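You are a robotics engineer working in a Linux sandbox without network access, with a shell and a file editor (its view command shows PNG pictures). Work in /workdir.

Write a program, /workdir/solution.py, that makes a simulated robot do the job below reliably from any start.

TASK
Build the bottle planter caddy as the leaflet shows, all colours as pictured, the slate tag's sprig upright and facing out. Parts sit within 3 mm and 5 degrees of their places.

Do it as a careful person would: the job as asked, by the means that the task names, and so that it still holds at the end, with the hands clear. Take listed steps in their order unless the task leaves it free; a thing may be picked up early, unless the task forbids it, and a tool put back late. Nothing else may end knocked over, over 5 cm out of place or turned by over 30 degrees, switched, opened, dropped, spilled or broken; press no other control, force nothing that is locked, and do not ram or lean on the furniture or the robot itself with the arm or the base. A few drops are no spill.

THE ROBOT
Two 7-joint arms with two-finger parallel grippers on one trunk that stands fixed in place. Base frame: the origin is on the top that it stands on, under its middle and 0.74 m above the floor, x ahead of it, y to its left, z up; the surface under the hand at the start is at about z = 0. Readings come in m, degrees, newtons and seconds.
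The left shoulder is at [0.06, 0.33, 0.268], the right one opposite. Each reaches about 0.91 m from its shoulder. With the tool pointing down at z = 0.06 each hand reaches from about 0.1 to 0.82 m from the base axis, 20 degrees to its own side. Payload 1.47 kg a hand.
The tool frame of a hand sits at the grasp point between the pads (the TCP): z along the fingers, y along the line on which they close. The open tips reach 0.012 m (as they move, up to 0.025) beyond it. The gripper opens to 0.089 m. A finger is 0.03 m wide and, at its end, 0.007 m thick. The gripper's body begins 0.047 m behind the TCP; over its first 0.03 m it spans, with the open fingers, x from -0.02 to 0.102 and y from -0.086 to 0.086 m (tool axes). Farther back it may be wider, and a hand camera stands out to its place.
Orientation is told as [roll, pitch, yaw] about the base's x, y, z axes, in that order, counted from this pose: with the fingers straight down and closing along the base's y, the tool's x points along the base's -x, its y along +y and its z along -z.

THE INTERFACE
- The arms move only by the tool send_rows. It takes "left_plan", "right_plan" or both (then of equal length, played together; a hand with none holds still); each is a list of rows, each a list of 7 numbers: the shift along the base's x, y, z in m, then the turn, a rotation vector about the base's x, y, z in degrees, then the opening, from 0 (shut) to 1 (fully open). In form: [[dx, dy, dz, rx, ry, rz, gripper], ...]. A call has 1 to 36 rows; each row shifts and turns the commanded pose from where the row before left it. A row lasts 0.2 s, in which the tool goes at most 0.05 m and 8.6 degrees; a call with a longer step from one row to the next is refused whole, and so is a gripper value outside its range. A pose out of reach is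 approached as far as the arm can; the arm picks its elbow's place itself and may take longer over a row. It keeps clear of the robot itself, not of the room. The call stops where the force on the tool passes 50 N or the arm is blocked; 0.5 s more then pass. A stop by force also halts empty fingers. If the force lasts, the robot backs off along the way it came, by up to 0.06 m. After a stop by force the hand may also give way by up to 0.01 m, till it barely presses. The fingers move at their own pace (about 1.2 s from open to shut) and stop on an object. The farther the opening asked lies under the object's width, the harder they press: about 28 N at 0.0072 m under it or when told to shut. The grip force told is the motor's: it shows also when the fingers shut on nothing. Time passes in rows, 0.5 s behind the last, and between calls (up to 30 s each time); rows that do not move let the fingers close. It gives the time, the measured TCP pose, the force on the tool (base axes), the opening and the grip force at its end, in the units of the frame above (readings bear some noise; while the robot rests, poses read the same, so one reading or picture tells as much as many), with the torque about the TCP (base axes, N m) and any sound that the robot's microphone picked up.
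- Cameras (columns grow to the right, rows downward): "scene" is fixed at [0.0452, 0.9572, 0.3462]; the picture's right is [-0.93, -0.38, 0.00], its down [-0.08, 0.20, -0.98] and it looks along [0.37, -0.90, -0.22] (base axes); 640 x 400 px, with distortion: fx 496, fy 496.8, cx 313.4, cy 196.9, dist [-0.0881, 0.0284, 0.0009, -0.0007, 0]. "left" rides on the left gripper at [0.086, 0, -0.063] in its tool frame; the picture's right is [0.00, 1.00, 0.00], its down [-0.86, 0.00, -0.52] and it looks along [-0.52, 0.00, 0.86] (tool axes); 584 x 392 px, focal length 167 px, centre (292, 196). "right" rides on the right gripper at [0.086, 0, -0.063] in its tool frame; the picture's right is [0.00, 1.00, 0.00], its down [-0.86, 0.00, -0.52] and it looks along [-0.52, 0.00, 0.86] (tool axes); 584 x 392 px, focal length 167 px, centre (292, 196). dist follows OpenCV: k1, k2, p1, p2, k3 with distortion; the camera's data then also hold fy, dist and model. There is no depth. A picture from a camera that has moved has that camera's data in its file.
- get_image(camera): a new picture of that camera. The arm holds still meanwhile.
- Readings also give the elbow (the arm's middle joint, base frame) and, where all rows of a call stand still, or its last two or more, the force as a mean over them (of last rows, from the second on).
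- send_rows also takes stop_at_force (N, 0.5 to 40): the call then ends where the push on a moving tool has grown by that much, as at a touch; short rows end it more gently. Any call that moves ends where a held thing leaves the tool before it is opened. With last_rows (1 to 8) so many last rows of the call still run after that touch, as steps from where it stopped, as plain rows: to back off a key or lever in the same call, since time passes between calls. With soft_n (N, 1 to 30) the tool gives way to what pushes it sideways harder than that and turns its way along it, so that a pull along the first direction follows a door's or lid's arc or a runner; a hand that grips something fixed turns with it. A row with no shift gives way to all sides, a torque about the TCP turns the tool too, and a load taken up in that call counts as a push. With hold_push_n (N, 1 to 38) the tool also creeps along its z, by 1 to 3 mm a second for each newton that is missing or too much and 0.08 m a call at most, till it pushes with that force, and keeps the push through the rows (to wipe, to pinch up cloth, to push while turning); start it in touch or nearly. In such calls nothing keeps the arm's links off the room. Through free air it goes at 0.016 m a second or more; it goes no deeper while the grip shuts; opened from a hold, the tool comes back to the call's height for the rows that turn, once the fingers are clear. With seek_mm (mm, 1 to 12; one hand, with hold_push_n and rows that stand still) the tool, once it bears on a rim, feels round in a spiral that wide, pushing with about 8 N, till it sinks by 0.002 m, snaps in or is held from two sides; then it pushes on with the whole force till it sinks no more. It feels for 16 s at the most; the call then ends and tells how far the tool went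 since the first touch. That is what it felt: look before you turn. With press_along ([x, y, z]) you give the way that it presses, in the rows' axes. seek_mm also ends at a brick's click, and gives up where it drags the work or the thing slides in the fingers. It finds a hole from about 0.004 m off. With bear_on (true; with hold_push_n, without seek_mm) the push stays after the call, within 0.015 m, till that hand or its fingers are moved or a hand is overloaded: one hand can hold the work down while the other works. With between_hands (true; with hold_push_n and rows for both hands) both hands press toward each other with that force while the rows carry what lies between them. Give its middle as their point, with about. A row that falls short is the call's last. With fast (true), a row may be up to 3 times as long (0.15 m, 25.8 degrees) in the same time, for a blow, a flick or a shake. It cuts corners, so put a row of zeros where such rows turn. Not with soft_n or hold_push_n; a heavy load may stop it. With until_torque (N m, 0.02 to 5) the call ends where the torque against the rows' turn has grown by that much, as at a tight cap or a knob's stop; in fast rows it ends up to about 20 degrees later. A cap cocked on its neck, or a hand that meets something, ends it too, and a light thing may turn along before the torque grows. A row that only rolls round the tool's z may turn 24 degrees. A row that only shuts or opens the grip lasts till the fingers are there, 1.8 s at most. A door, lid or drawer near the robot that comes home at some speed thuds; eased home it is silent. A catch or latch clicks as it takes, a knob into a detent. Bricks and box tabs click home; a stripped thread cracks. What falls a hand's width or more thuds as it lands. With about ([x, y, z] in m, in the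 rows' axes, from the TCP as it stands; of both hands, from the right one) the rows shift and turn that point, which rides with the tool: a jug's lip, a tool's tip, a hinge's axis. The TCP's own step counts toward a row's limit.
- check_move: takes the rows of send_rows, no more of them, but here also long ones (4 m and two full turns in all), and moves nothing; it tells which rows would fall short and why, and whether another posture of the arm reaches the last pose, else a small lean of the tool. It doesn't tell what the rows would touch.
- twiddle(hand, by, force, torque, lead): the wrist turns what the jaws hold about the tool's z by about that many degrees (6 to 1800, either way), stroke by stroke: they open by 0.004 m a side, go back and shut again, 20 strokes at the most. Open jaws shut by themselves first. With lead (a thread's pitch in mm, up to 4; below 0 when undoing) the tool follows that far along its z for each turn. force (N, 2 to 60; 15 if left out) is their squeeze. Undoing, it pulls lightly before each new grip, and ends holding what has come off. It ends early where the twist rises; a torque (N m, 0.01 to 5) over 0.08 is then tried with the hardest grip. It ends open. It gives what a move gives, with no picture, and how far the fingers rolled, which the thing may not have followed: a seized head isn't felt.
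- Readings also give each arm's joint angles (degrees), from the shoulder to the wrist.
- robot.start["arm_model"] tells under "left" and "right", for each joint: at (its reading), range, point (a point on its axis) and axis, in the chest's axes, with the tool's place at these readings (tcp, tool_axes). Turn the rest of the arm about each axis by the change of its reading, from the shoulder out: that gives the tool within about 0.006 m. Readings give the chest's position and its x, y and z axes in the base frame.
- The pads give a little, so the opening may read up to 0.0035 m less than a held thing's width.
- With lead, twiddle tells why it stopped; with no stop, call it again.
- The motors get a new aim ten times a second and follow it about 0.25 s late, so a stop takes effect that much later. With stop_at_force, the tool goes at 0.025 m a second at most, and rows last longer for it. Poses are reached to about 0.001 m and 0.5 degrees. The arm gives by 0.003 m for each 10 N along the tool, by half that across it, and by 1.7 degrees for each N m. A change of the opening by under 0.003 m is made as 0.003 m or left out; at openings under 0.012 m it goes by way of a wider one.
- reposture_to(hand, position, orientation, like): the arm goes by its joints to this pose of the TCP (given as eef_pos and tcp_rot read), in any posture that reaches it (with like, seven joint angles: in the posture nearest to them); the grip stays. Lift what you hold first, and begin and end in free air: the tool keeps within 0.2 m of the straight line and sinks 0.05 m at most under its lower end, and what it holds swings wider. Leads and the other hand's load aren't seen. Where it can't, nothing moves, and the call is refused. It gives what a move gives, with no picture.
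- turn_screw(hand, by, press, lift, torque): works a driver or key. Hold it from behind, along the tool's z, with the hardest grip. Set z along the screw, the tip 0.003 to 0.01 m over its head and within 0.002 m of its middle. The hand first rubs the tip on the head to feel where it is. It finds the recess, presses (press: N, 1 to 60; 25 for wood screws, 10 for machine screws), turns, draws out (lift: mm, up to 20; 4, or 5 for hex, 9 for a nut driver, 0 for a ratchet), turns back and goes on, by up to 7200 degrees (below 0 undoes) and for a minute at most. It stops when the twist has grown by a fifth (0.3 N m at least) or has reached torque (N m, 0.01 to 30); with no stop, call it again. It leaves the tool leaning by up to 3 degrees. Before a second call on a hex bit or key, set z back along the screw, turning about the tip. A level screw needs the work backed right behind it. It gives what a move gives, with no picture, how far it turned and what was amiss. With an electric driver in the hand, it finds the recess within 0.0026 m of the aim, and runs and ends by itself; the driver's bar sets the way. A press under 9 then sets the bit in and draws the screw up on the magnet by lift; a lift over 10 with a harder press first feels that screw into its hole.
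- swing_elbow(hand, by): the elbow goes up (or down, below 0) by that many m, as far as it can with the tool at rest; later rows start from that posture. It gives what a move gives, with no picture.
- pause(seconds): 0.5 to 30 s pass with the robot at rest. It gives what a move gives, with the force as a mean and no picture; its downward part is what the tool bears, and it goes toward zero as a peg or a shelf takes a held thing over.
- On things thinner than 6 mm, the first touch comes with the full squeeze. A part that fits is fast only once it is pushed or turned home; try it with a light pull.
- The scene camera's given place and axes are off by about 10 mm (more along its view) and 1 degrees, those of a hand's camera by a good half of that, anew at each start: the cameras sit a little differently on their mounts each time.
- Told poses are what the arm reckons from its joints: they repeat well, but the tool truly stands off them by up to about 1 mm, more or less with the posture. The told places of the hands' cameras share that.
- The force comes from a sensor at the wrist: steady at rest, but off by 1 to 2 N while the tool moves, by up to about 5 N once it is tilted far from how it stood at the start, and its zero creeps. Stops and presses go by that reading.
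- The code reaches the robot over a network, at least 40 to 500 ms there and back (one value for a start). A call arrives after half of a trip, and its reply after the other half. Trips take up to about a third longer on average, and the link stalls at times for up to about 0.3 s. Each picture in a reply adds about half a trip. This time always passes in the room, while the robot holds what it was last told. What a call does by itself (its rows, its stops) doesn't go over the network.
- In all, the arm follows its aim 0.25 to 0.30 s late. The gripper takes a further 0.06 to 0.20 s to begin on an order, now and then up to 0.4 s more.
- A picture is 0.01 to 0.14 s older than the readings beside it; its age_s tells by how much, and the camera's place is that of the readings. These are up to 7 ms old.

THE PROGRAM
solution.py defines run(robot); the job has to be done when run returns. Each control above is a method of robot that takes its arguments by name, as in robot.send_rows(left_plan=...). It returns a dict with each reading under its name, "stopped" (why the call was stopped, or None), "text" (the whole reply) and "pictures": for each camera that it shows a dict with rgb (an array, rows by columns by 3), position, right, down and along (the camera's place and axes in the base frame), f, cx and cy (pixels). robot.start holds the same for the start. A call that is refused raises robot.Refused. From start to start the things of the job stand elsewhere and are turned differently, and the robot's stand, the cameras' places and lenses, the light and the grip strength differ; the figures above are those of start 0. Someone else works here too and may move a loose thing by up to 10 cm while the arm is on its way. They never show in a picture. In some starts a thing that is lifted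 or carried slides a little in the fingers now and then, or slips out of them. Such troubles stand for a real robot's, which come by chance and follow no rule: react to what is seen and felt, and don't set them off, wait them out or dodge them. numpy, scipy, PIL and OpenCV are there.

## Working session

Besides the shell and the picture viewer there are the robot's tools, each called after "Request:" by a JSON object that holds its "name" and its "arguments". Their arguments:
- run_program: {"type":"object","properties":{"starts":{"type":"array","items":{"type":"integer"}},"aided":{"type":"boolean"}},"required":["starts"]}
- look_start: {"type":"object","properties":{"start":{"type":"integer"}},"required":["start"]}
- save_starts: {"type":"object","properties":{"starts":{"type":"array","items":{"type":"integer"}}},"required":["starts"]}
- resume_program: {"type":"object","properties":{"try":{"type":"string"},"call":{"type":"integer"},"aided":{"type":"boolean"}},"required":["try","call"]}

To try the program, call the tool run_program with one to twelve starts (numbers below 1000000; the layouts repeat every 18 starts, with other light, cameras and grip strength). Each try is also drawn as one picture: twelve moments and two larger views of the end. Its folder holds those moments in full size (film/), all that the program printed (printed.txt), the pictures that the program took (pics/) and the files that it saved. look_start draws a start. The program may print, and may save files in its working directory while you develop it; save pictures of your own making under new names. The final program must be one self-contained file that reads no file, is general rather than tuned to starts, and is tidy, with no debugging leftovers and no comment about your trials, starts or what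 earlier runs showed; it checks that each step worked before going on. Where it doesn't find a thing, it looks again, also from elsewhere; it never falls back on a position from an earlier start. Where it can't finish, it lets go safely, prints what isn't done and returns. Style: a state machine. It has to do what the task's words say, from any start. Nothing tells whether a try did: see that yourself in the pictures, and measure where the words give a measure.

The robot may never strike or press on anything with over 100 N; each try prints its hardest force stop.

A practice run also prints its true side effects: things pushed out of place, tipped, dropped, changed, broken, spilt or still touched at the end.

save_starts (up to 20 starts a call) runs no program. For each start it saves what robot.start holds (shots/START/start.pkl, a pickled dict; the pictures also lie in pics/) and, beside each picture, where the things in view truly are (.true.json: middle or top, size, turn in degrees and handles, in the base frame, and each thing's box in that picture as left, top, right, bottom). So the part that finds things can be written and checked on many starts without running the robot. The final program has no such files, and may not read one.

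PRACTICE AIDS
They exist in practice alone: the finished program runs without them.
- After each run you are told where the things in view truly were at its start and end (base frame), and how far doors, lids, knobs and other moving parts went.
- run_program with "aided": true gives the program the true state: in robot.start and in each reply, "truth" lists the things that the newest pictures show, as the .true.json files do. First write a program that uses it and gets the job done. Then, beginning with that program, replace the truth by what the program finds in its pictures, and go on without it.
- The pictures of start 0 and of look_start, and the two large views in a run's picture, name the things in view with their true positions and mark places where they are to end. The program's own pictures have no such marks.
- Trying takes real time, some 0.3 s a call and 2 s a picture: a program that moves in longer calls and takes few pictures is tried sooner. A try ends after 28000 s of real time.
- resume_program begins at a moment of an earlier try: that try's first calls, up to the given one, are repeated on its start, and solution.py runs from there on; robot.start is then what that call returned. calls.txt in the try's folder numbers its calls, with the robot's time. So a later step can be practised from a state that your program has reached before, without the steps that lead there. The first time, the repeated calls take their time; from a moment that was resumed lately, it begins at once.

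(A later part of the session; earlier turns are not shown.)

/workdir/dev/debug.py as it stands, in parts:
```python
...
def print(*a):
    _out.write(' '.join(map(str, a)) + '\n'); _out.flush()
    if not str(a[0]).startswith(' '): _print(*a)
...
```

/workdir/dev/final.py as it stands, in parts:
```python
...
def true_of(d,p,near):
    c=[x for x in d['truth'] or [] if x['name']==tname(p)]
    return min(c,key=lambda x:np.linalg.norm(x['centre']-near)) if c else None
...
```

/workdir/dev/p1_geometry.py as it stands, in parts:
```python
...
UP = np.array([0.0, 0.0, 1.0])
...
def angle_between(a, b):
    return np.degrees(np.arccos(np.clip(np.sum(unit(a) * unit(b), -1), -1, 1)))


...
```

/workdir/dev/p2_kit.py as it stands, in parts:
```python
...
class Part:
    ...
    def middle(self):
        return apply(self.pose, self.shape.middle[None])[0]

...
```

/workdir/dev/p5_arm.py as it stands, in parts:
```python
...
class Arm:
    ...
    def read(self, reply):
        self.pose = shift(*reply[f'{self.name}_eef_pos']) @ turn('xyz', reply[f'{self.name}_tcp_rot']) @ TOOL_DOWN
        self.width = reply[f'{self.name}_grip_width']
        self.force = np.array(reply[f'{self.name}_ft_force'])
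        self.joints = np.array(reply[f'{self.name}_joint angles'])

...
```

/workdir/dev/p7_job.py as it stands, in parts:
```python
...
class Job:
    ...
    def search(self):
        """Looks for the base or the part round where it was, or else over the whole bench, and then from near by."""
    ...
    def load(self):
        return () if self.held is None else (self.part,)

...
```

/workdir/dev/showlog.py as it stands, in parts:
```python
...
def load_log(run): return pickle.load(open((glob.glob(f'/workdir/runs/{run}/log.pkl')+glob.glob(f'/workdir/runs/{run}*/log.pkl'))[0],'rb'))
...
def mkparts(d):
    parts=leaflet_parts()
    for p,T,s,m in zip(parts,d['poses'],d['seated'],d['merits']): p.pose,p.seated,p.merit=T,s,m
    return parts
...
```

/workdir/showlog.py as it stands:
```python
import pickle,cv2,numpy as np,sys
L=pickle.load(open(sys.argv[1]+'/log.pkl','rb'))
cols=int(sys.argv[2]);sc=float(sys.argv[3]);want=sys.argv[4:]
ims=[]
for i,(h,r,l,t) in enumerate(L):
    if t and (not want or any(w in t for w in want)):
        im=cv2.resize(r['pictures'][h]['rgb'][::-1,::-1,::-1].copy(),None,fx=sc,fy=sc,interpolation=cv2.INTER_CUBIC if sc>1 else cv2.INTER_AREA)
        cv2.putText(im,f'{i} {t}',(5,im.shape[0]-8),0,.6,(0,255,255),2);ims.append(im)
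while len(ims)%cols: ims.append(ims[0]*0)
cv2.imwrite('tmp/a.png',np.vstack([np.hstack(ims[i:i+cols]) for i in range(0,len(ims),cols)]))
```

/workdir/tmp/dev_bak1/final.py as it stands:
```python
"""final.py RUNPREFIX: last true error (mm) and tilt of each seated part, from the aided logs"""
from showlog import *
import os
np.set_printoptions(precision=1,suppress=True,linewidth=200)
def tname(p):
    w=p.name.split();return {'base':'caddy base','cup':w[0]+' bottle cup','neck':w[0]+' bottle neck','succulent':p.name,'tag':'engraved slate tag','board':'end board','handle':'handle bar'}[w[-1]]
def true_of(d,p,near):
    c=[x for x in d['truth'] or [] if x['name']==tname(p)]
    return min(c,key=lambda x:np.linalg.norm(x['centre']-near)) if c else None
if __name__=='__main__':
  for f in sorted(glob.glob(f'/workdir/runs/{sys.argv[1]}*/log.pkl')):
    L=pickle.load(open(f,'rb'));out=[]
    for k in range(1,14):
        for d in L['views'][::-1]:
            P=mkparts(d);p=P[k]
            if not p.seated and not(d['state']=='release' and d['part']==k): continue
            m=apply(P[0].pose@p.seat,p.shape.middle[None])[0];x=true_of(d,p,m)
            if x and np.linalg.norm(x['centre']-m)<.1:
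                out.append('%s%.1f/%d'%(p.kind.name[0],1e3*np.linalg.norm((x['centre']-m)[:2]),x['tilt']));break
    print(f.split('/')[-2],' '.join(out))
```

```bash
cd /workdir/dev && cat debug.py xnudge.py xdrop.py final.py sl.sh edit1.py t36.py; ls ../runs | tail -30
```

```text
# ---- development hooks (not part of the final program)
import pickle, time
np.set_printoptions(precision=1, suppress=True, linewidth=200)
LOG = {'views': [], 'truth': {}, 'events': []}
_T0 = time.time()
_out = open('log.txt', 'w')
_print = print
def print(*a):
    _out.write(' '.join(map(str, a)) + '\n'); _out.flush()
    if not str(a[0]).startswith(' '): _print(*a)
class Spy:
    def __init__(s, robot):
        s.r, s.start, s.Refused, s.n, s.t, s.job = robot, robot.start, robot.Refused, 0, 0, None
    def __getattr__(s, name):
        def call(**k):
            r = getattr(s.r, name)(**k); s.n += 1; s.t = r.get('t', s.t)
            if name == 'send_rows':
                h = 'left' if 'left_plan' in k else 'right'; rows = np.array(k[h + '_plan'])
                print('    #%d t%.0f %s n%d d%s r%s g%.0f %s-> p%s w%.1f F%s j%s %s' % (s.n, s.t, h[0], len(rows), rows[:, :3].sum(0) * 1e3, rows[:, 3:6].sum(0), rows[-1, 6] * 89,
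                      'F%g ' % k['stop_at_force'] if 'stop_at_force' in k else 'press ' if 'soft_n' in k else '', np.array(r[h + '_eef_pos']) * 1e3, r[h + '_grip_width'] * 1e3, np.array(r[h + '_ft_force']), np.int32(r[h + '_joint angles']), (r['stopped'] or '').replace('the force on the tool changed by as much as was asked', 'touch')[:90]))
                extra = [l for l in r['text'].split('\n') if 'reach' in l or 'sound' in l or 'heard' in l]
                if extra: print('    !!', extra)
            elif name == 'check_move':
                print('    #%d check %s' % (s.n, r['text'][:20] + re.sub(r'^[^(]*', '', r['text'])[:200]))
            elif name == 'get_image':
                s.truth = r.get('truth')
            else:
                h = k['hand']; print('    #%d %s %s -> p%s j%s %s' % (s.n, name, h[0], np.array(r[h + '_eef_pos']) * 1e3, np.int32(r[h + '_joint angles']), r['stopped'] or ''))
            return r
        return call
_look = Arm.look
def look(self):
    v = _look(self); job = self.robot.job
    LOG['views'].append(dict(n=self.robot.n, hand=self.name, jpg=cv2.imencode('.png', v.rgb)[1], told=v.told, lens=v.lens, tool=v.tool, width=v.width, error=self.camera.error.copy(), cast=self.camera.cast,
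                             poses=[p.pose for p in job.parts], seated=[p.seated for p in job.parts], merits=[p.merit for p in job.parts], held=job.held, part=job.parts.index(job.part), state=job.now, truth=self.robot.truth))
    print('    #%d view %d' % (self.robot.n, len(LOG['views']) - 1))
    return v
Arm.look = look
def _wrap(name):
    f = getattr(Job, name)
    def g(self):
        self.now = name
        print(' [%s] %s t%.0f real%.0f' % (name, self.part.name, self.robot.t, time.time() - _T0))
        r = f(self)
        if name == 'plan' and self.transfer:
            t = self.transfer; print('  option', t.arm.name, round(t.cost, 1), 'open', t.grip.opening, t.arm.stations(np.array([self.pick_pose(), self.goal() @ t.placed @ t.grip.tool])).dot(np.diag([1e3, 1, 1e3, 1, 1, 1])).round().tolist())
        if name in ('survey', 'lay_base'):
            print('  cams', [difference(np.eye(4), a.camera.error) * ([1e3] * 3 + [57.3] * 3) for a in sorted(self.arms, key=lambda a: a.name)])
        if name == 'survey':
            LOG['gaps'] = np.float16(self.scene.gaps[:, :, :60]); LOG['wall'] = self.scene.wall; print('  wall', self.scene.wall)
            for p in self.parts: print('  found', p.name, None if p.pose is None else p.middle() * 1e3, round(p.merit, 2))
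        return r
    setattr(Job, name, g)
for _n in STATES: _wrap(_n)
def run(robot):
    spy = Spy(robot); job = spy.job = Job(spy); job.now = ''
    LOG['start'] = {k: v for k, v in robot.start.items() if k != 'pictures'}
    try:
        job.run()
    finally:
        import resource
        print('sim', spy.t, 'MB', resource.getrusage(0).ru_maxrss // 1024, 'cpu', round(time.process_time()), 'real', round(time.time() - _T0), 'views', len(LOG['views']))
        pickle.dump(LOG, open('log.pkl', 'wb'))

# ---- development only: tilt the succulents before the handle is fetched
AFTER = 'finish'
_choose = Job.choose
_N = {}
def _ch(self):
    r = _choose(self)
    if self.part.kind is HANDLE and not _N:
        _N[1] = 1; rng = np.random.default_rng(int(self.robot.start['pictures']['left']['rgb'].sum())); handle = self.part
        for rnd in range(3 if AFTER == 'finish' else 1):
            if AFTER == 'finish':
                self.now = 'audit%d' % rnd; self.look_round(self.nearest_arm(self.base.middle()), self.base.middle(), 0.2, range(30, 360, 60))
                if rnd == 2: break
            self.now = 'nudge'
            for p in self.parts[7:10]:
                if AFTER != 'finish' and rng.random() < 0.4: continue
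                self.part = p; t = transfers(self.scene, self.arms, p, p.pose, p.pose)[0]; self.use(t.arm); arm = t.arm; tool = p.pose @ t.taken @ t.grip.tool
                self.travel(self.hover(tool)); arm.opening = t.grip.opening; arm.send([tool], 5 * MM); arm.open_to(0.040)
                a = rng.uniform(0, 6.3); d = rng.uniform(*((1.5, 4.5) if rnd == 0 and AFTER == 'finish' else (4, 10))) * MM
                arm.send([shift(d * np.cos(a), d * np.sin(a), 0) @ tool], MM, stop_at_force=5); arm.open_to(0.066); self.let_go()
            self.part = handle
        return self.finish if AFTER == 'finish' else self.choose
    return r
Job.choose = _ch

# ---- injected drops (development only): DROPS = chance per part index, MOST_DROPS per run
DROPS = {k: 0.3 for k in range(1, 14)}
MOST_DROPS = 99
_plain = Spy.__getattr__
_D = dict(rng=None, due={}, n=0)
def _getattr(s, name):
    call = _plain(s, name)
    if name != 'send_rows': return call
    def send(**k):
        job = s.job
        if _D['rng'] is None: _D['rng'] = np.random.default_rng(int(s.start['pictures']['left']['rgb'].sum()))
        rng = _D['rng']; i = job.parts.index(job.part)
        if job.held is None or i == 0 or 'soft_n' in k or job.now not in ('grip', 'carry'): return call(**k)
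        if i not in _D['due']: _D['due'][i] = rng.integers(1, 32) if rng.random() < DROPS.get(i, 0) and _D['n'] < MOST_DROPS else 1e9
        key = 'left_plan' if 'left_plan' in k else 'right_plan'; rows = [list(r) for r in k[key]]
        if job.now == 'carry' and np.sum(np.array(rows)[:, 2]) < -0.005: _D['due'][i] = min(_D['due'][i], len(rows) - 1) if _D['due'][i] < 1e8 else 1e9
        if _D['due'][i] >= len(rows):
            _D['due'][i] -= len(rows); return call(**k)
        n = int(_D['due'][i]); _D['due'][i] = 1e9; _D['n'] += 1; shut = rows[0][6]
        rows = rows[:n + 4]
        for r in rows[n:]: r[6] = min(1.0, shut + 0.26)
        r = call(**{key: rows}); call(**{key: [[0, 0, 0, 0, 0, 0, rows[-1][6]]] * 3}); r = call(**{key: [[0, 0, 0, 0, 0, 0, shut]]})
        print(' DROP', job.part.name, np.round(r[key[:-5] + '_eef_pos'], 3).tolist())
        return dict(r, stopped='the held thing left the tool')
    return send
Spy.__getattr__ = _getattr
"""final.py RUNPREFIX: last true error (mm, against the true base) and tilt of each seated part, from the aided logs"""
from showlog import *
import os
np.set_printoptions(precision=1,suppress=True,linewidth=200)
def tname(p):
    w=p.name.split();return {'base':'caddy base','cup':w[0]+' bottle cup','neck':w[0]+' bottle neck','succulent':p.name,'tag':'engraved slate tag','board':'end board','handle':'handle bar'}[w[-1]]
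def true_of(d,p,near):
    c=[x for x in d['truth'] or [] if x['name']==tname(p)]
    return min(c,key=lambda x:np.linalg.norm(x['centre']-near)) if c else None
if __name__=='__main__':
  for f in sorted(glob.glob(f'/workdir/runs/{sys.argv[1]}*/log.pkl')):
    L=pickle.load(open(f,'rb'));out=[]
    for k in range(1,14):
        for d in L['views'][::-1]:
            P=mkparts(d);p=P[k]
            if P[0].pose is None or not p.seated and not(d['state']=='verify' and d['part']==k): continue
            b=true_of(d,P[0],P[0].middle())
            if not b: continue
            B=P[0].pose.copy();B[:2,3]=b['centre'][:2]
            m=apply(B@p.seat,p.shape.middle[None])[0];x=true_of(d,p,m)
            if x and np.linalg.norm(x['centre']-m)<.1:
                out.append('%s%.1f/%d'%(p.kind.name[0],1e3*np.linalg.norm((x['centre']-m)[:2]),x['tilt']));break
    print(f.split('/')[-2],' '.join(out))
#!/bin/bash
# sl.sh RUN 'start regex' N : compact log excerpt
awk -v pat="$2" '$0 ~ pat {f=1} f' /workdir/runs/$1/log.txt | head -${3:-40} | sed -E 's/ r\[[^]]*\]//; s/ +/ /g; s/\[ /[/g; s/stopped in row [0-9]+ \((left|right) hand\): //; s/ real[0-9]+//' | if [ -z "$4" ]; then sed -E 's/ j\[[^]]*\]//'; else cat; fi | cut -c1-${W:-170}
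def sub(f,a,b):
    s=open(f).read(); assert s.count(a)==1,(f,s.count(a),a); open(f,'w').write(s.replace(a,b))
def between(f,a,b,new):
    s=open(f).read(); i=s.index(a); j=s.index(b,i); open(f,'w').write(s[:i]+new+s[j:])
"""crops round a part: t36.py RUN part views..."""
from final import *
ims=[]
for spec in sys.argv[1:]:
    run,k,*vs=spec.split(':');L=load_log(run)
    for a in vs:
        if a=='v': a=[i for i,d in enumerate(L['views']) if d['state']=='verify' and d['part']==int(k)][-1]
        d=L['views'][int(a)];v=mkview(d);P=mkparts(d);p=P[int(k)];c=p.middle()
        dd=unit(c-v.eye);r=unit(np.cross(dd,v.pose[:3,1]))*-1;dn=np.cross(dd,r);res=.0004;N=260
        H=v.homography(c-(r+dn)*res*N/2,r*res,dn*res)
        im=cv2.warpPerspective(np.uint8(255*(v.rgb/255.)**.6),H,(N,N),flags=cv2.WARP_INVERSE_MAP|cv2.INTER_CUBIC)
        s=p.shape.outline(apply(inverse(p.pose),v.eye[None])[0]);px,z=v.project(apply(p.pose,s[:,:3]));q=np.c_[px,np.ones(len(px))]@inverse(H).T
        for u in q[:,:2]/q[:,2:]: cv2.circle(im,tuple(np.int32(np.rint(u))),1,(0,255,255),-1)
        x=true_of(d,p,c);cv2.putText(im,f"{a} {d['state']} {x and x['tilt']}",(3,14),0,.5,(255,0,0));ims.append(im)
montage(ims,6)
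021_start19
021_start20
021_start21
021_start23
022_start22
022_start24
022_start25
022_start31
022_start34
023_start20
023_start24
023_start25
023_start31
023_start40
024_start41
024_start42
024_start43
024_start45
025_start46
025_start47
025_start48
025_start49
025_start50
025_start51
026_start52
026_start53
026_start54
026_start55
026_start56
026_start57
```

```bash
cd /workdir/dev && cat showlog.py && cat > t37.py <<'EOF'
from final import *
for f in sorted(glob.glob('/workdir/runs/026*/log.pkl')):
    L=pickle.load(open(f,'rb'))
    for st in ('audit0','audit1','audit2'):
        ds=[d for d in L['views'] if d['state']==st]
        if not ds: continue
        d=ds[-1];P=mkparts(d);out=[]
        for k in range(1,10):
            p=P[k];xs=[true_of(dd,p,p.middle()) for dd in ds];xs=[x for x in xs if x]
            if xs:
                x=xs[-1];out.append('%s%s/%.0f'%(p.kind.name[0],np.round((np.array(x['centre'])-p.middle())*1e3,1).tolist(),x['tilt']) if k>3 else '')
            else: out.append('-')
        print(f.split('/')[-2],st,len(ds),' '.join(out))
print(xs[-1])
EOF
python3 t37.py
```

```text
"""showlog.py RUN cols scale idx... : montage of logged views with the believed poses drawn"""
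import sys,pickle,cv2,numpy as np,glob
exec(''.join(open(f).read() for f in sorted(glob.glob('/workdir/dev/p[0-9]_*.py'))))
def load_log(run): return pickle.load(open((glob.glob(f'/workdir/runs/{run}/log.pkl')+glob.glob(f'/workdir/runs/{run}*/log.pkl'))[0],'rb'))
def mkview(d,cam=None):
    if cam is None:
        cam=Camera();cam.error=d['error'].copy();cam.cast=d['cast']
    rgb=cv2.imdecode(d['jpg'],1);t=d['told']
    return View(cam,dict(rgb=rgb,position=t[:3,3],right=t[:3,0],down=t[:3,1],along=t[:3,2],f=d['lens'][0,0],cx=d['lens'][0,2]+.5,cy=d['lens'][1,2]+.5),d['tool'],d['width'])
def mkparts(d):
    parts=leaflet_parts()
    for p,T,s,m in zip(parts,d['poses'],d['seated'],d['merits']): p.pose,p.seated,p.merit=T,s,m
    return parts
def picture(d,scale,marks=True,v=None,parts=None):
    v=v or mkview(d);im=cv2.resize(np.uint8(255*(v.rgb/255.)**0.75),None,fx=scale,fy=scale,interpolation=cv2.INTER_CUBIC)
    for p in (parts or mkparts(d)) if marks else ():
        if p.pose is None: continue
        s=p.shape.outline(apply(inverse(p.pose),v.eye[None])[0]);px,z=v.project(apply(p.pose,s[:,:3]))
        for q in (px[z>.02]+.5)*scale-.5: cv2.circle(im,tuple(np.int32(np.rint(q))),0 if scale<1.5 else 1,(0,255,255),-1)
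    return im
def montage(ims,cols):
    ims=list(ims)
    while len(ims)%cols: ims.append(ims[0]*0)
    cv2.imwrite('/workdir/tmp/a.png',np.vstack([np.hstack(ims[i:i+cols]) for i in range(0,len(ims),cols)])[...,::-1])
if __name__=='__main__':
    L=load_log(sys.argv[1]);ims=[]
    for a in sys.argv[4:]:
        d=L['views'][int(a.rstrip('n'))];im=picture(d,float(sys.argv[3]),not a.endswith('n'));cv2.putText(im,f"{a} {d['state']}",(4,14),0,.5,(255,0,0),1);ims.append(im)
    montage(ims,int(sys.argv[2]))
026_start52 audit0 6    n[1.0, 0.4, 1.8]/1 n[-0.6, 0.1, 1.6]/0 n[-0.2, -0.3, 1.4]/0 s[0.2, 0.4, 2.3]/1 s[-1.5, -1.0, 2.1]/2 s[-0.1, -0.3, 1.9]/1
026_start52 audit1 6    n[1.0, 0.4, 1.8]/1 n[-0.6, 0.1, 1.6]/0 n[0.8, -0.3, 1.4]/0 s[1.2, 1.4, 2.3]/2 s[-0.5, 2.0, 2.1]/9 s[0.9, -0.3, 1.9]/1
026_start52 audit2 6    n[1.0, 0.4, 1.8]/1 n[-0.6, 0.1, 1.6]/0 n[-0.2, -0.3, 1.4]/0 s[1.2, 1.4, 2.3]/3 s[2.5, 1.0, 2.1]/11 s[0.9, -3.3, 1.9]/10
026_start53 audit0 6    n[0.7, -0.1, 0.2]/1 n[1.6, -0.1, -0.8]/0 n[0.6, -0.1, 0.3]/0 s[0.5, -0.0, 0.7]/1 s[1.5, -0.0, 0.7]/1 s[0.5, -0.0, 0.8]/0
026_start53 audit1 6    n[0.7, -0.1, 0.2]/1 n[1.6, -0.1, -0.8]/0 n[0.6, -0.1, 0.3]/0 s[1.5, -0.0, 0.7]/1 s[0.5, 3.0, -0.3]/9 s[-1.5, -1.0, 0.8]/5
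026_start53 audit2 6    n[1.7, -0.1, 0.2]/1 n[1.6, -0.1, -0.8]/0 n[0.6, -0.1, 0.3]/0 s[-1.5, 1.0, 0.7]/10 s[-1.5, 2.0, 0.7]/12 s[1.5, -2.0, 0.8]/8
026_start54 audit0 6    n[-0.2, -0.1, -0.6]/1 n[-0.6, -0.6, -1.7]/2 n[0.1, -1.1, -0.7]/1 s[-0.1, -0.1, -0.1]/0 s[-0.4, -0.6, -0.2]/2 s[0.3, -1.1, -0.2]/2
026_start54 audit1 6    n[-0.2, -0.1, -0.6]/1 n[-0.6, -0.6, -1.7]/2 n[0.1, -1.1, -0.7]/1 s[-0.1, -0.1, -0.1]/1 s[-0.4, -1.6, -0.2]/4 s[-1.7, -3.1, -0.2]/8
026_start54 audit2 6    n[-0.2, -0.1, -0.6]/1 n[-0.6, -1.6, -1.7]/2 n[0.1, -0.1, -0.7]/1 s[-2.1, -1.1, -0.1]/5 s[0.6, -2.6, -0.2]/9 s[-1.7, -3.1, -0.2]/11
026_start55 audit0 6    n[0.9, -0.8, -0.3]/0 n[-0.7, -1.8, -0.0]/0 n[-0.2, -1.8, 0.2]/0 s[0.8, 0.4, 1.2]/3 s[0.3, -1.7, 1.5]/1 s[-0.3, -0.7, 1.7]/0
026_start55 audit1 6    n[0.9, -0.8, -0.3]/0 n[-0.7, -0.8, -0.0]/0 n[-0.2, -1.8, 0.2]/0 s[1.8, 0.4, 1.2]/5 s[-2.7, -2.7, 1.5]/9 s[-2.3, -1.7, 1.7]/7
026_start55 audit2 6    n[2.9, -1.8, -0.3]/4 n[1.3, -0.8, -0.0]/0 n[-0.2, -1.8, 0.2]/0 s[-2.2, -1.6, 1.2]/15 s[-0.7, -3.7, 1.5]/11 s[-2.3, -0.7, 1.7]/7
026_start56 audit0 6    n[-0.2, -1.1, -0.2]/0 n[0.8, -1.6, 0.7]/1 n[0.9, -1.1, -0.4]/1 s[-0.2, -0.2, 1.3]/1 s[0.8, -1.6, 1.2]/1 s[0.9, -1.1, 1.1]/1
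026_start56 audit1 6    n[-0.2, -1.1, -0.2]/0 n[0.8, -1.6, -0.3]/1 n[0.9, -1.1, -0.4]/0 s[-0.2, 1.8, 1.3]/8 s[0.8, -1.6, 1.2]/3 s[-2.1, -0.1, 1.1]/9
026_start56 audit2 6    n[-0.2, -0.1, -0.2]/0 n[0.8, 0.4, -0.3]/2 n[-0.1, -1.1, -0.4]/1 s[1.8, 1.8, 1.3]/9 s[0.8, -3.6, 1.2]/11 s[0.9, -3.1, 1.1]/9
026_start57 audit0 6    n[0.1, -2.6, -0.1]/0 n[0.7, -1.6, -0.1]/1 n[0.4, -2.6, 1.0]/1 s[-0.1, -2.5, 1.4]/1 s[0.6, -2.6, 1.4]/1 s[1.2, -3.6, 1.5]/5
026_start57 audit1 6    n[0.1, -1.6, -0.1]/0 n[-0.3, -1.6, -0.1]/1 n[1.4, -1.6, 1.0]/2 s[-0.1, 0.5, 1.4]/9 s[0.6, -4.6, 1.4]/10 s[-0.8, -5.6, 1.5]/14
026_start57 audit2 6    n[1.1, -2.6, -0.1]/0 n[-0.3, -1.6, -0.1]/1 n[0.4, -0.6, 1.0]/2 s[1.9, 0.5, 1.4]/10 s[1.6, -4.6, 1.4]/10 s[1.2, -4.6, 2.5]/13
{'name': 'yellow succulent', 'centre': [0.286, -0.038, 0.112], 'size': [0.051, 0.05, 0.062], 'yaw': -8.0, 'tilt': 13, 'foot_top_z': [0.074, 0.15]}
```

```bash
cd /workdir/dev && for r in 026_start52 026_start55 026_start56; do echo == $r; grep -n -v '^  ' ../runs/$r/log.txt | grep -v '^[0-9]*: \[' | head; done
```

```text
== 026_start52
447:amber neck: it has left the fingers
906:slate tag: it does not go in
1073:slate tag: it does not go in
1351:Not done: handle.
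1352:sim 1427.5 MB 599 cpu 154 real 1289 views 207
== 026_start55
210:green cup: no clear way
924:Not done: handle.
925:sim 913.5 MB 602 cpu 107 real 879 views 139
== 026_start56
692:yellow succulent: no clear way
717:yellow succulent: no clear way
1036:Not done: handle.
1037:sim 1429.4 MB 604 cpu 125 real 1206 views 155
```

```bash
cd /workdir/dev && python3 - <<'EOF'
from final import *
L=load_log('026_start57')
print([(i,d['state']) for i,d in enumerate(L['views']) if d['state'].startswith('audit')])
for i,d in enumerate(L['views']):
    if d['part']>=9:
        P=mkparts(d);x=true_of(d,P[9],P[9].middle()) if P[9].pose is not None else None
        print(i,d['n'],d['state'],d['part'],x and (x['centre'],x['tilt']))
EOF
./sl.sh 026_start57 '\\[plan\\] yellow succ' 60
```

```text
[(132, 'audit0'), (133, 'audit0'), (134, 'audit0'), (135, 'audit0'), (136, 'audit0'), (137, 'audit0'), (138, 'audit1'), (139, 'audit1'), (140, 'audit1'), (141, 'audit1'), (142, 'audit1'), (143, 'audit1'), (144, 'audit2'), (145, 'audit2'), (146, 'audit2'), (147, 'audit2'), (148, 'audit2'), (149, 'audit2')]
106 512 approach 9 ([0.586, -0.213, 0.031], 0)
107 517 grip 9 ([0.587, -0.213, 0.031], 0)
108 526 carry 9 ([0.284, -0.039, 0.157], 0)
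109 529 seat 9 ([0.286, -0.04, 0.148], 1)
110 535 seat 9 ([0.286, -0.037, 0.112], 1)
111 538 verify 9 ([0.286, -0.037, 0.111], 4)
112 560 approach 10 ([0.286, -0.037, 0.111], 4)
113 568 grip 10 ([0.286, -0.037, 0.111], 4)
114 578 carry 10 ([0.286, -0.037, 0.111], 4)
115 583 seat 10 ([0.286, -0.037, 0.111], 4)
116 590 seat 10 ([0.286, -0.037, 0.111], 4)
117 593 verify 10 ([0.286, -0.037, 0.111], 4)
118 599 approach 11 ([0.286, -0.037, 0.111], 4)
119 603 grip 11 ([0.286, -0.037, 0.111], 4)
120 612 carry 11 ([0.286, -0.037, 0.111], 4)
121 615 seat 11 ([0.286, -0.037, 0.111], 4)
122 620 seat 11 ([0.286, -0.037, 0.111], 4)
123 622 seat 11 ([0.286, -0.037, 0.111], 4)
124 629 seat 11 ([0.286, -0.037, 0.111], 4)
125 632 verify 11 ([0.286, -0.037, 0.111], 4)
126 639 approach 12 ([0.286, -0.037, 0.111], 4)
127 644 grip 12 ([0.286, -0.037, 0.111], 4)
128 652 carry 12 ([0.286, -0.037, 0.111], 4)
129 655 seat 12 ([0.286, -0.037, 0.111], 4)
130 662 seat 12 ([0.286, -0.037, 0.111], 5)
131 665 verify 12 ([0.286, -0.037, 0.111], 5)
132 669 audit0 13 ([0.286, -0.037, 0.111], 5)
133 672 audit0 13 ([0.286, -0.037, 0.111], 5)
134 675 audit0 13 ([0.286, -0.037, 0.111], 5)
135 678 audit0 13 ([0.286, -0.037, 0.111], 5)
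136 682 audit0 13 ([0.286, -0.037, 0.111], 5)
137 685 audit0 13 ([0.286, -0.037, 0.111], 5)
138 713 audit1 13 ([0.284, -0.039, 0.111], 14)
139 716 audit1 13 ([0.284, -0.039, 0.111], 14)
140 719 audit1 13 ([0.284, -0.039, 0.111], 14)
141 722 audit1 13 ([0.284, -0.039, 0.111], 14)
142 725 audit1 13 ([0.284, -0.039, 0.111], 14)
143 728 audit1 13 ([0.284, -0.039, 0.111], 14)
144 756 audit2 13 ([0.286, -0.038, 0.112], 13)
145 759 audit2 13 ([0.286, -0.038, 0.112], 13)
146 762 audit2 13 ([0.286, -0.038, 0.112], 13)
147 765 audit2 13 ([0.286, -0.038, 0.112], 13)
148 769 audit2 13 ([0.286, -0.038, 0.112], 13)
149 772 audit2 13 ([0.286, -0.038, 0.112], 13)
 [plan] yellow succulent t811
 #497 check every row is in reac
 #498 t816 l n5 d[-0. -0. 191.2] g89 -> p[282.1 34.9 379.5] w88.8 F[-0.6 -0.5 -0.4] 
 #499 t822 l n20 d[-196.8 583.8 0.5] g89 -> p[86.8 618.5 380.2] w88.8 F[-0.1 -0.4 0.2] 
 #500 reposture_to l -> p[88.1 618.5 380.6] 
 #501 reposture_to l -> p[87.6 618.2 381.2] 
 #502 reposture_to l -> p[87.7 618.5 381.2] 
 #503 t829 l n5 d[13.3 179.5 -1.2] g89 -> p[101. 798.1 380.8] w88.8 F[-0.2 -0.6 0. ] 
 #504 reposture_to l -> p[100.1 798.1 380.9] 
 #505 t833 r n5 d[-15.6 178.9 0. ] g89 -> p[85.3 -618.5 379.6] w88.8 F[-0.6 0.1 0.1] 
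 #506 check every row is in reac
 #507 check every row is in reac
 option right 5.7 open 0.057 [[536.0, 12.0, 60.0, 48.0, 15.0, -13.0], [368.0, 52.0, 139.0, 50.0, 15.0, -13.0]]
 [approach] yellow succulent t833
 #508 check every row is in reac
 #509 t839 r n19 d[498.8 402.9 0. ] g89 -> p[583.9 -216.1 380.4] w88.8 F[-0.4 -0.6 -0.3] 
 #510 reposture_to r -> p[584.2 -216.9 380.3] 
 #511 t842 r n6 d[-0.1 1.3 -218.5] g89 -> p[583.4 -214.3 162. ] w88.8 F[-0.5 -0.3 -0.4] 
 #512 view 106
 seen yellow succulent 0.22 0.28 [3.1 0.9 0.1]
 [grip] yellow succulent t842
 #513 t845 r n3 d[3.9 -0.6 -10. ] g57 -> p[587.8 -214.8 151.3] w56.8 F[-0.6 -0.4 -0.5] 
 #514 t850 r n23 d[-0.7 -0. -91.6] g57 F5 -> p[587.9 -215.3 60. ] w56.8 F[-0.6 -0.3 -0.6] 
 #515 t851 r n1 d[-0.5 0.3 -0.2] g57 F5 -> p[586.9 -215.1 59.6] w56.8 F[-0.7 -0.3 -0.6] 
 #516 t853 r n1 d[0. 0. 0.] g38 -> p[587. -215. 59.9] w49.6 F[-0.8 -0.3 0. ] 
 #517 view 107
 #518 t857 r n16 d[0. -0.3 150.1] g38 -> p[587. -215.8 210.4] w49.6 F[-0.6 -0.3 -0.7] 
 [carry] yellow succulent t857
 #519 check every row is in reac
 #520 check every row is in reac
 #521 check every row is in reac
 #522 t860 r n3 d[0. 0. 80.] g38 -> p[587.1 -215.6 290.3] w49.6 F[-0.5 -0.2 -0.8] 
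 #523 t864 r n13 d[-301.8 176.2 0.1] g38 -> p[284.8 -39. 290.3] w49.6 F[-0.6 -0.5 -1.1] 
 #524 reposture_to r -> p[284.8 -39.3 290.2] 
 #525 t867 r n4 d[0.5 -0.1 -104.5] g38 -> p[285.2 -39.6 186.1] w49.6 F[-0.7 -0.4 -0.7] 
 #526 view 108
 base 0.55 [1.3 -1. 0. -0. -0. 0.2]
 [seat] yellow succulent t867
 #527 t868 r n1 d[1.7 -0.7 0. ] g38 F5 -> p[286.7 -39.3 185.8] w49.6 F[-0.8 -0.4 -1. ] 
 #528 t870 r n3 d[0.2 -1. -9.1] g38 F4 -> p[286.3 -41.1 176.6] w49.6 F[-0.5 -0.4 -0.8] 
 #529 view 109
 base 0.54 [-0.2 -0.3 0.1 -0. 0. 0. ]
 #530 t872 r n1 d[0.4 0.3 -0. ] g38 F5 -> p[287.7 -40.3 177.2] w49.6 F[-0.7 -0.6 -1.1] 
 #531 t873 r n1 d[-0.7 -0.2 -0.4] g38 F5 -> p[286.8 -40.9 176.9] w49.6 F[-0.6 -0.4 -1.1] 
 #532 t874 r n1 d[-0.1 0.2 -0.2] g38 F5 -> p[286.6 -41. 176.8] w49.6 F[-0.6 -0.6 -0.9] 
 #533 t882 r n36 d[0.1 0.3 -35.6] g38 F3 -> p[286.7 -39.7 142.3] w49.6 F[-0.8 0. -0.7] touch; the commanded pose now lies on the row's line, as f
 #534 t885 r n12 d[0. 0. 0.] g38 press -> p[286.6 -38.3 140.9] w49.6 F[-1.1 0.7 3. ] 
 #535 view 110
 seated? 2.8 1.6
 [release] yellow succulent t885
 #536 t888 r n1 d[0. 0. 0.] g59 -> p[286.4 -38.1 140.8] w59.2 F[-0.5 -0.6 -0.8] 
 #537 t890 r n6 d[0. 0. 53.6] g59 -> p[286. -39.7 191.8] w59.2 F[-0.7 -0.6 -0.8] 
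 [verify] yellow succulent t890
 #538 view 111
 check yellow succulent 1 2.6 0.52 0.41
 [choose] yellow succulent t890
 [plan] slate tag t890
 #539 check every row is in reac
 #540 t894 r n5 d[0. -0. 188.2] g89 -> p[285.7 -40. 379.7] w88.8 F[-0.6 -0.5 -0.9] 
 #541 t900 r n20 d[-200.4 -579.1 0.3] g89 -> p[87.2 -618.4 379.8] w88.8 F[-0.9 0. 0. ] 
```

```bash
cd /workdir/dev && cat > t38.py <<'EOF'
"""tilt of plants and necks at verify against what the seat log shows"""
from final import *
import re
rows=[]
for f in sorted(glob.glob('/workdir/runs/0[12]*/log.pkl')):
    run=f.split('/')[-2]
    if int(run[:3])<int(sys.argv[1]): continue
    L=pickle.load(open(f,'rb'));txt=open(f.replace('.pkl','.txt')).read().split('\n')
    for i,d in enumerate(L['views']):
        if d['state']=='verify' and 4<=d['part']<=9 and d['truth']:
            P=mkparts(d);p=P[d['part']];x=true_of(d,p,p.middle());x0=true_of(L['views'][i-1],p,p.middle())
            if not x or not x0: continue
            j=[k for k,l in enumerate(txt) if l.endswith('view %d'%i)][0];seg=txt[max(0,j-10):j]
            pr=[k for k,l in enumerate(seg) if 'press' in l]
            if not pr: continue
            g=lambda l,t:np.array(re.search(t+r'\[([^\]]*)\]',l).group(1).split(),float)
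            a,b=seg[pr[-1]-1],seg[pr[-1]];s=[l for l in seg if 'seated?' in l][-1].split()[1:]
            lean=angle_between(-UP,L['views'][i-1]['tool'][:3,2])
            rows.append((p.kind.name,x['tilt'],x0['tilt'],run,p.name,i,np.round(g(b,'> p')-g(a,'> p'),1),np.round(g(b,'F')-g(a,r' F'),1) if 0 else g(b,' F'),s,round(lean),np.round((np.array(x['centre'])-x0['centre'])*1e3)))
for kind in ('neck','succulent'):
    R=[r for r in rows if r[0]==kind];print(kind,len(R),np.bincount([int(r[1]) for r in R]),'before release',np.bincount([int(r[2]) for r in R]))
    for r in sorted(R,key=lambda r:-r[1])[:12]: print(*r[1:])
R=[r for r in rows if r[0]=='succulent']
for lo,hi in((0,.5),(.5,1),(1,1.5),(1.5,2),(2,9)):
    t=[r[1] for r in R if lo<=np.hypot(*r[6][:2])<hi];print(lo,hi,len(t),np.bincount(t) if t else '')
for lo,hi in((0,5),(5,15),(15,25),(25,90)):
    t=[r[1] for r in R if lo<=r[9]<hi];print('lean',lo,hi,len(t),np.bincount(t) if t else '')
EOF
python3 t38.py 14
```

```text
neck 122 [63 53  4  2] before release [66 54  2]
3 1 022_start31 green neck 148 [ 0.1  0.1 -0.1] [-2.2 -0.4  3.9] ['2.8', '2.8'] 50 [ 0.  0. -2.]
3 1 023_start31 amber neck 154 [0.1 0.  0. ] [ 1.4 -0.3  0.7] ['2.4', '2.4'] 50 [ 0.  0. -2.]
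2 2 019_start2 amber neck 74 [-0.1  0.3 -0.2] [0.1 1.2 3. ] ['2.0', '1.7'] 10 [ 0.  0. -1.]
2 2 021_start18 amber neck 90 [-0.2 -0.6 -0.3] [ 0.6 -1.6  5.3] ['1.8', '-1.4'] 30 [0. 0. 0.]
2 1 021_start21 amber neck 147 [ 0.3 -0.3 -0.3] [-1.3 -0.6  5. ] ['2.1', '1.8'] 50 [ 1. -1. -3.]
2 1 026_start54 amber neck 87 [ 0.4  0.9 -0.5] [0.7 0.7 3. ] ['1.6', '-0.8'] 19 [ 0.  0. -1.]
1 1 016_start13 green neck 62 [-0.4  0.4 -0.1] [ 0.7 -1.4  2.6] ['[0.7', '0.2]', '-0.6'] 0 [ 0. -1.  0.]
1 1 016_start13 blue neck 74 [ 0.1  0.6 -0.4] [0.8 0.3 2.9] ['[2.1', '0.3]', '-1.5'] 0 [0. 0. 0.]
1 1 016_start16 amber neck 78 [-1.1  0.2 -0.5] [ 0.5 -0.1  1.2] ['[2.1', '0.2]', '-1.4'] 10 [0. 0. 0.]
1 1 016_start16 blue neck 84 [0.3 0.  0. ] [ 0.3 -0.5  3.3] ['[0.7', '0.3]', '0.2'] 1 [ 0. -1.  0.]
1 1 016_start6 amber neck 70 [ 0.  -0.1  0. ] [0.4 1.  3.7] ['[0.8', '0.2]', '-0.6'] 1 [0. 0. 0.]
1 0 016_start7 amber neck 73 [ 0.2 -0.1 -0.1] [-0.7  0.2  3. ] ['[1.', '0.5]', '-0.5'] 1 [-1.  0.  0.]
succulent 107 [22 70 11  2  2] before release [36 64  7]
4 1 019_start2 purple succulent 92 [ 0.1 -0.1 -0.2] [ 1.1 -0.1  3.6] ['2.4', '2.3'] 0 [-1.  1.  0.]
4 1 026_start57 yellow succulent 111 [-0.1  1.4 -1.4] [-1.1  0.7  3. ] ['2.8', '1.6'] 20 [ 0.  0. -1.]
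3 1 016_start7 yellow succulent 97 [ 0.1  0.1 -0.1] [-0.5  0.7  3.6] ['[0.4', '0.2]', '0.2'] 1 [-1.  1.  0.]
3 2 018_start3 green succulent 90 [ 0.4  0.3 -0.3] [ 0.1 -0.6  4. ] ['1.6', '1.1'] 2 [0. 0. 0.]
2 0 016_start13 green succulent 80 [ 0.   0.5 -0.2] [ 0.6 -1.3  2.7] ['[1.', '0.3]', '-0.7'] 0 [ 0. -1.  0.]
2 2 021_start18 purple succulent 108 [-0.2 -0.3 -0.2] [ 0.4 -0.9  2.9] ['0.9', '0.3'] 9 [0. 0. 0.]
2 1 022_start24 green succulent 122 [-0.3 -0.1 -0.2] [-0.9 -0.3  3.5] ['1.9', '1.7'] 1 [0. 0. 0.]
2 1 022_start31 purple succulent 221 [ 0.   0.3 -0.3] [0.2 0.9 3.9] ['0.8', '0.7'] 10 [-1.  0.  0.]
2 2 022_start34 yellow succulent 129 [ 0.3  0.1 -0.3] [ 2.9 -1.3  4.9] ['2.0', '-1.7'] 12 [0. 0. 0.]
2 2 023_start24 yellow succulent 172 [ 0.2  0.3 -0.2] [-0.6  0.5  5.1] ['1.3', '1.3'] 2 [0. 0. 0.]
2 1 025_start48 purple succulent 98 [-0.5 -0.3  0. ] [0.5 1.  3.3] ['0.7', '-0.2'] 10 [0. 0. 0.]
2 1 025_start49 green succulent 102 [-0.4 -0.5  0. ] [ 1.7 -0.2  2.5] ['2.9', '2.7'] 1 [0. 1. 0.]
0 0.5 75 [16 50  7  1  1]
0.5 1 28 [ 6 17  4  1]
1 1.5 4 [0 3 0 0 1]
1.5 2 0 
2 9 0 
lean 0 5 70 [15 46  6  2  1]
lean 5 15 35 [ 6 24  5]
lean 15 25 1 [0 0 0 0 1]
lean 25 90 1 [1]
```

```bash
cd /workdir/dev && python3 t36.py 026_start57:9:132:133:134:135:136:137 026_start57:9:138:139:140:141:142:143 026_start53:8:$(python3 -c "
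from final import *
L=load_log('026_start53');print(':'.join(str(i) for i,d in enumerate(L['views']) if d['state']=='audit0'))") 026_start53:7:$(python3 -c "
from final import *
L=load_log('026_start53');print(':'.join(str(i) for i,d in enumerate(L['views']) if d['state']=='audit2'))")
```

```text
(no output)
```

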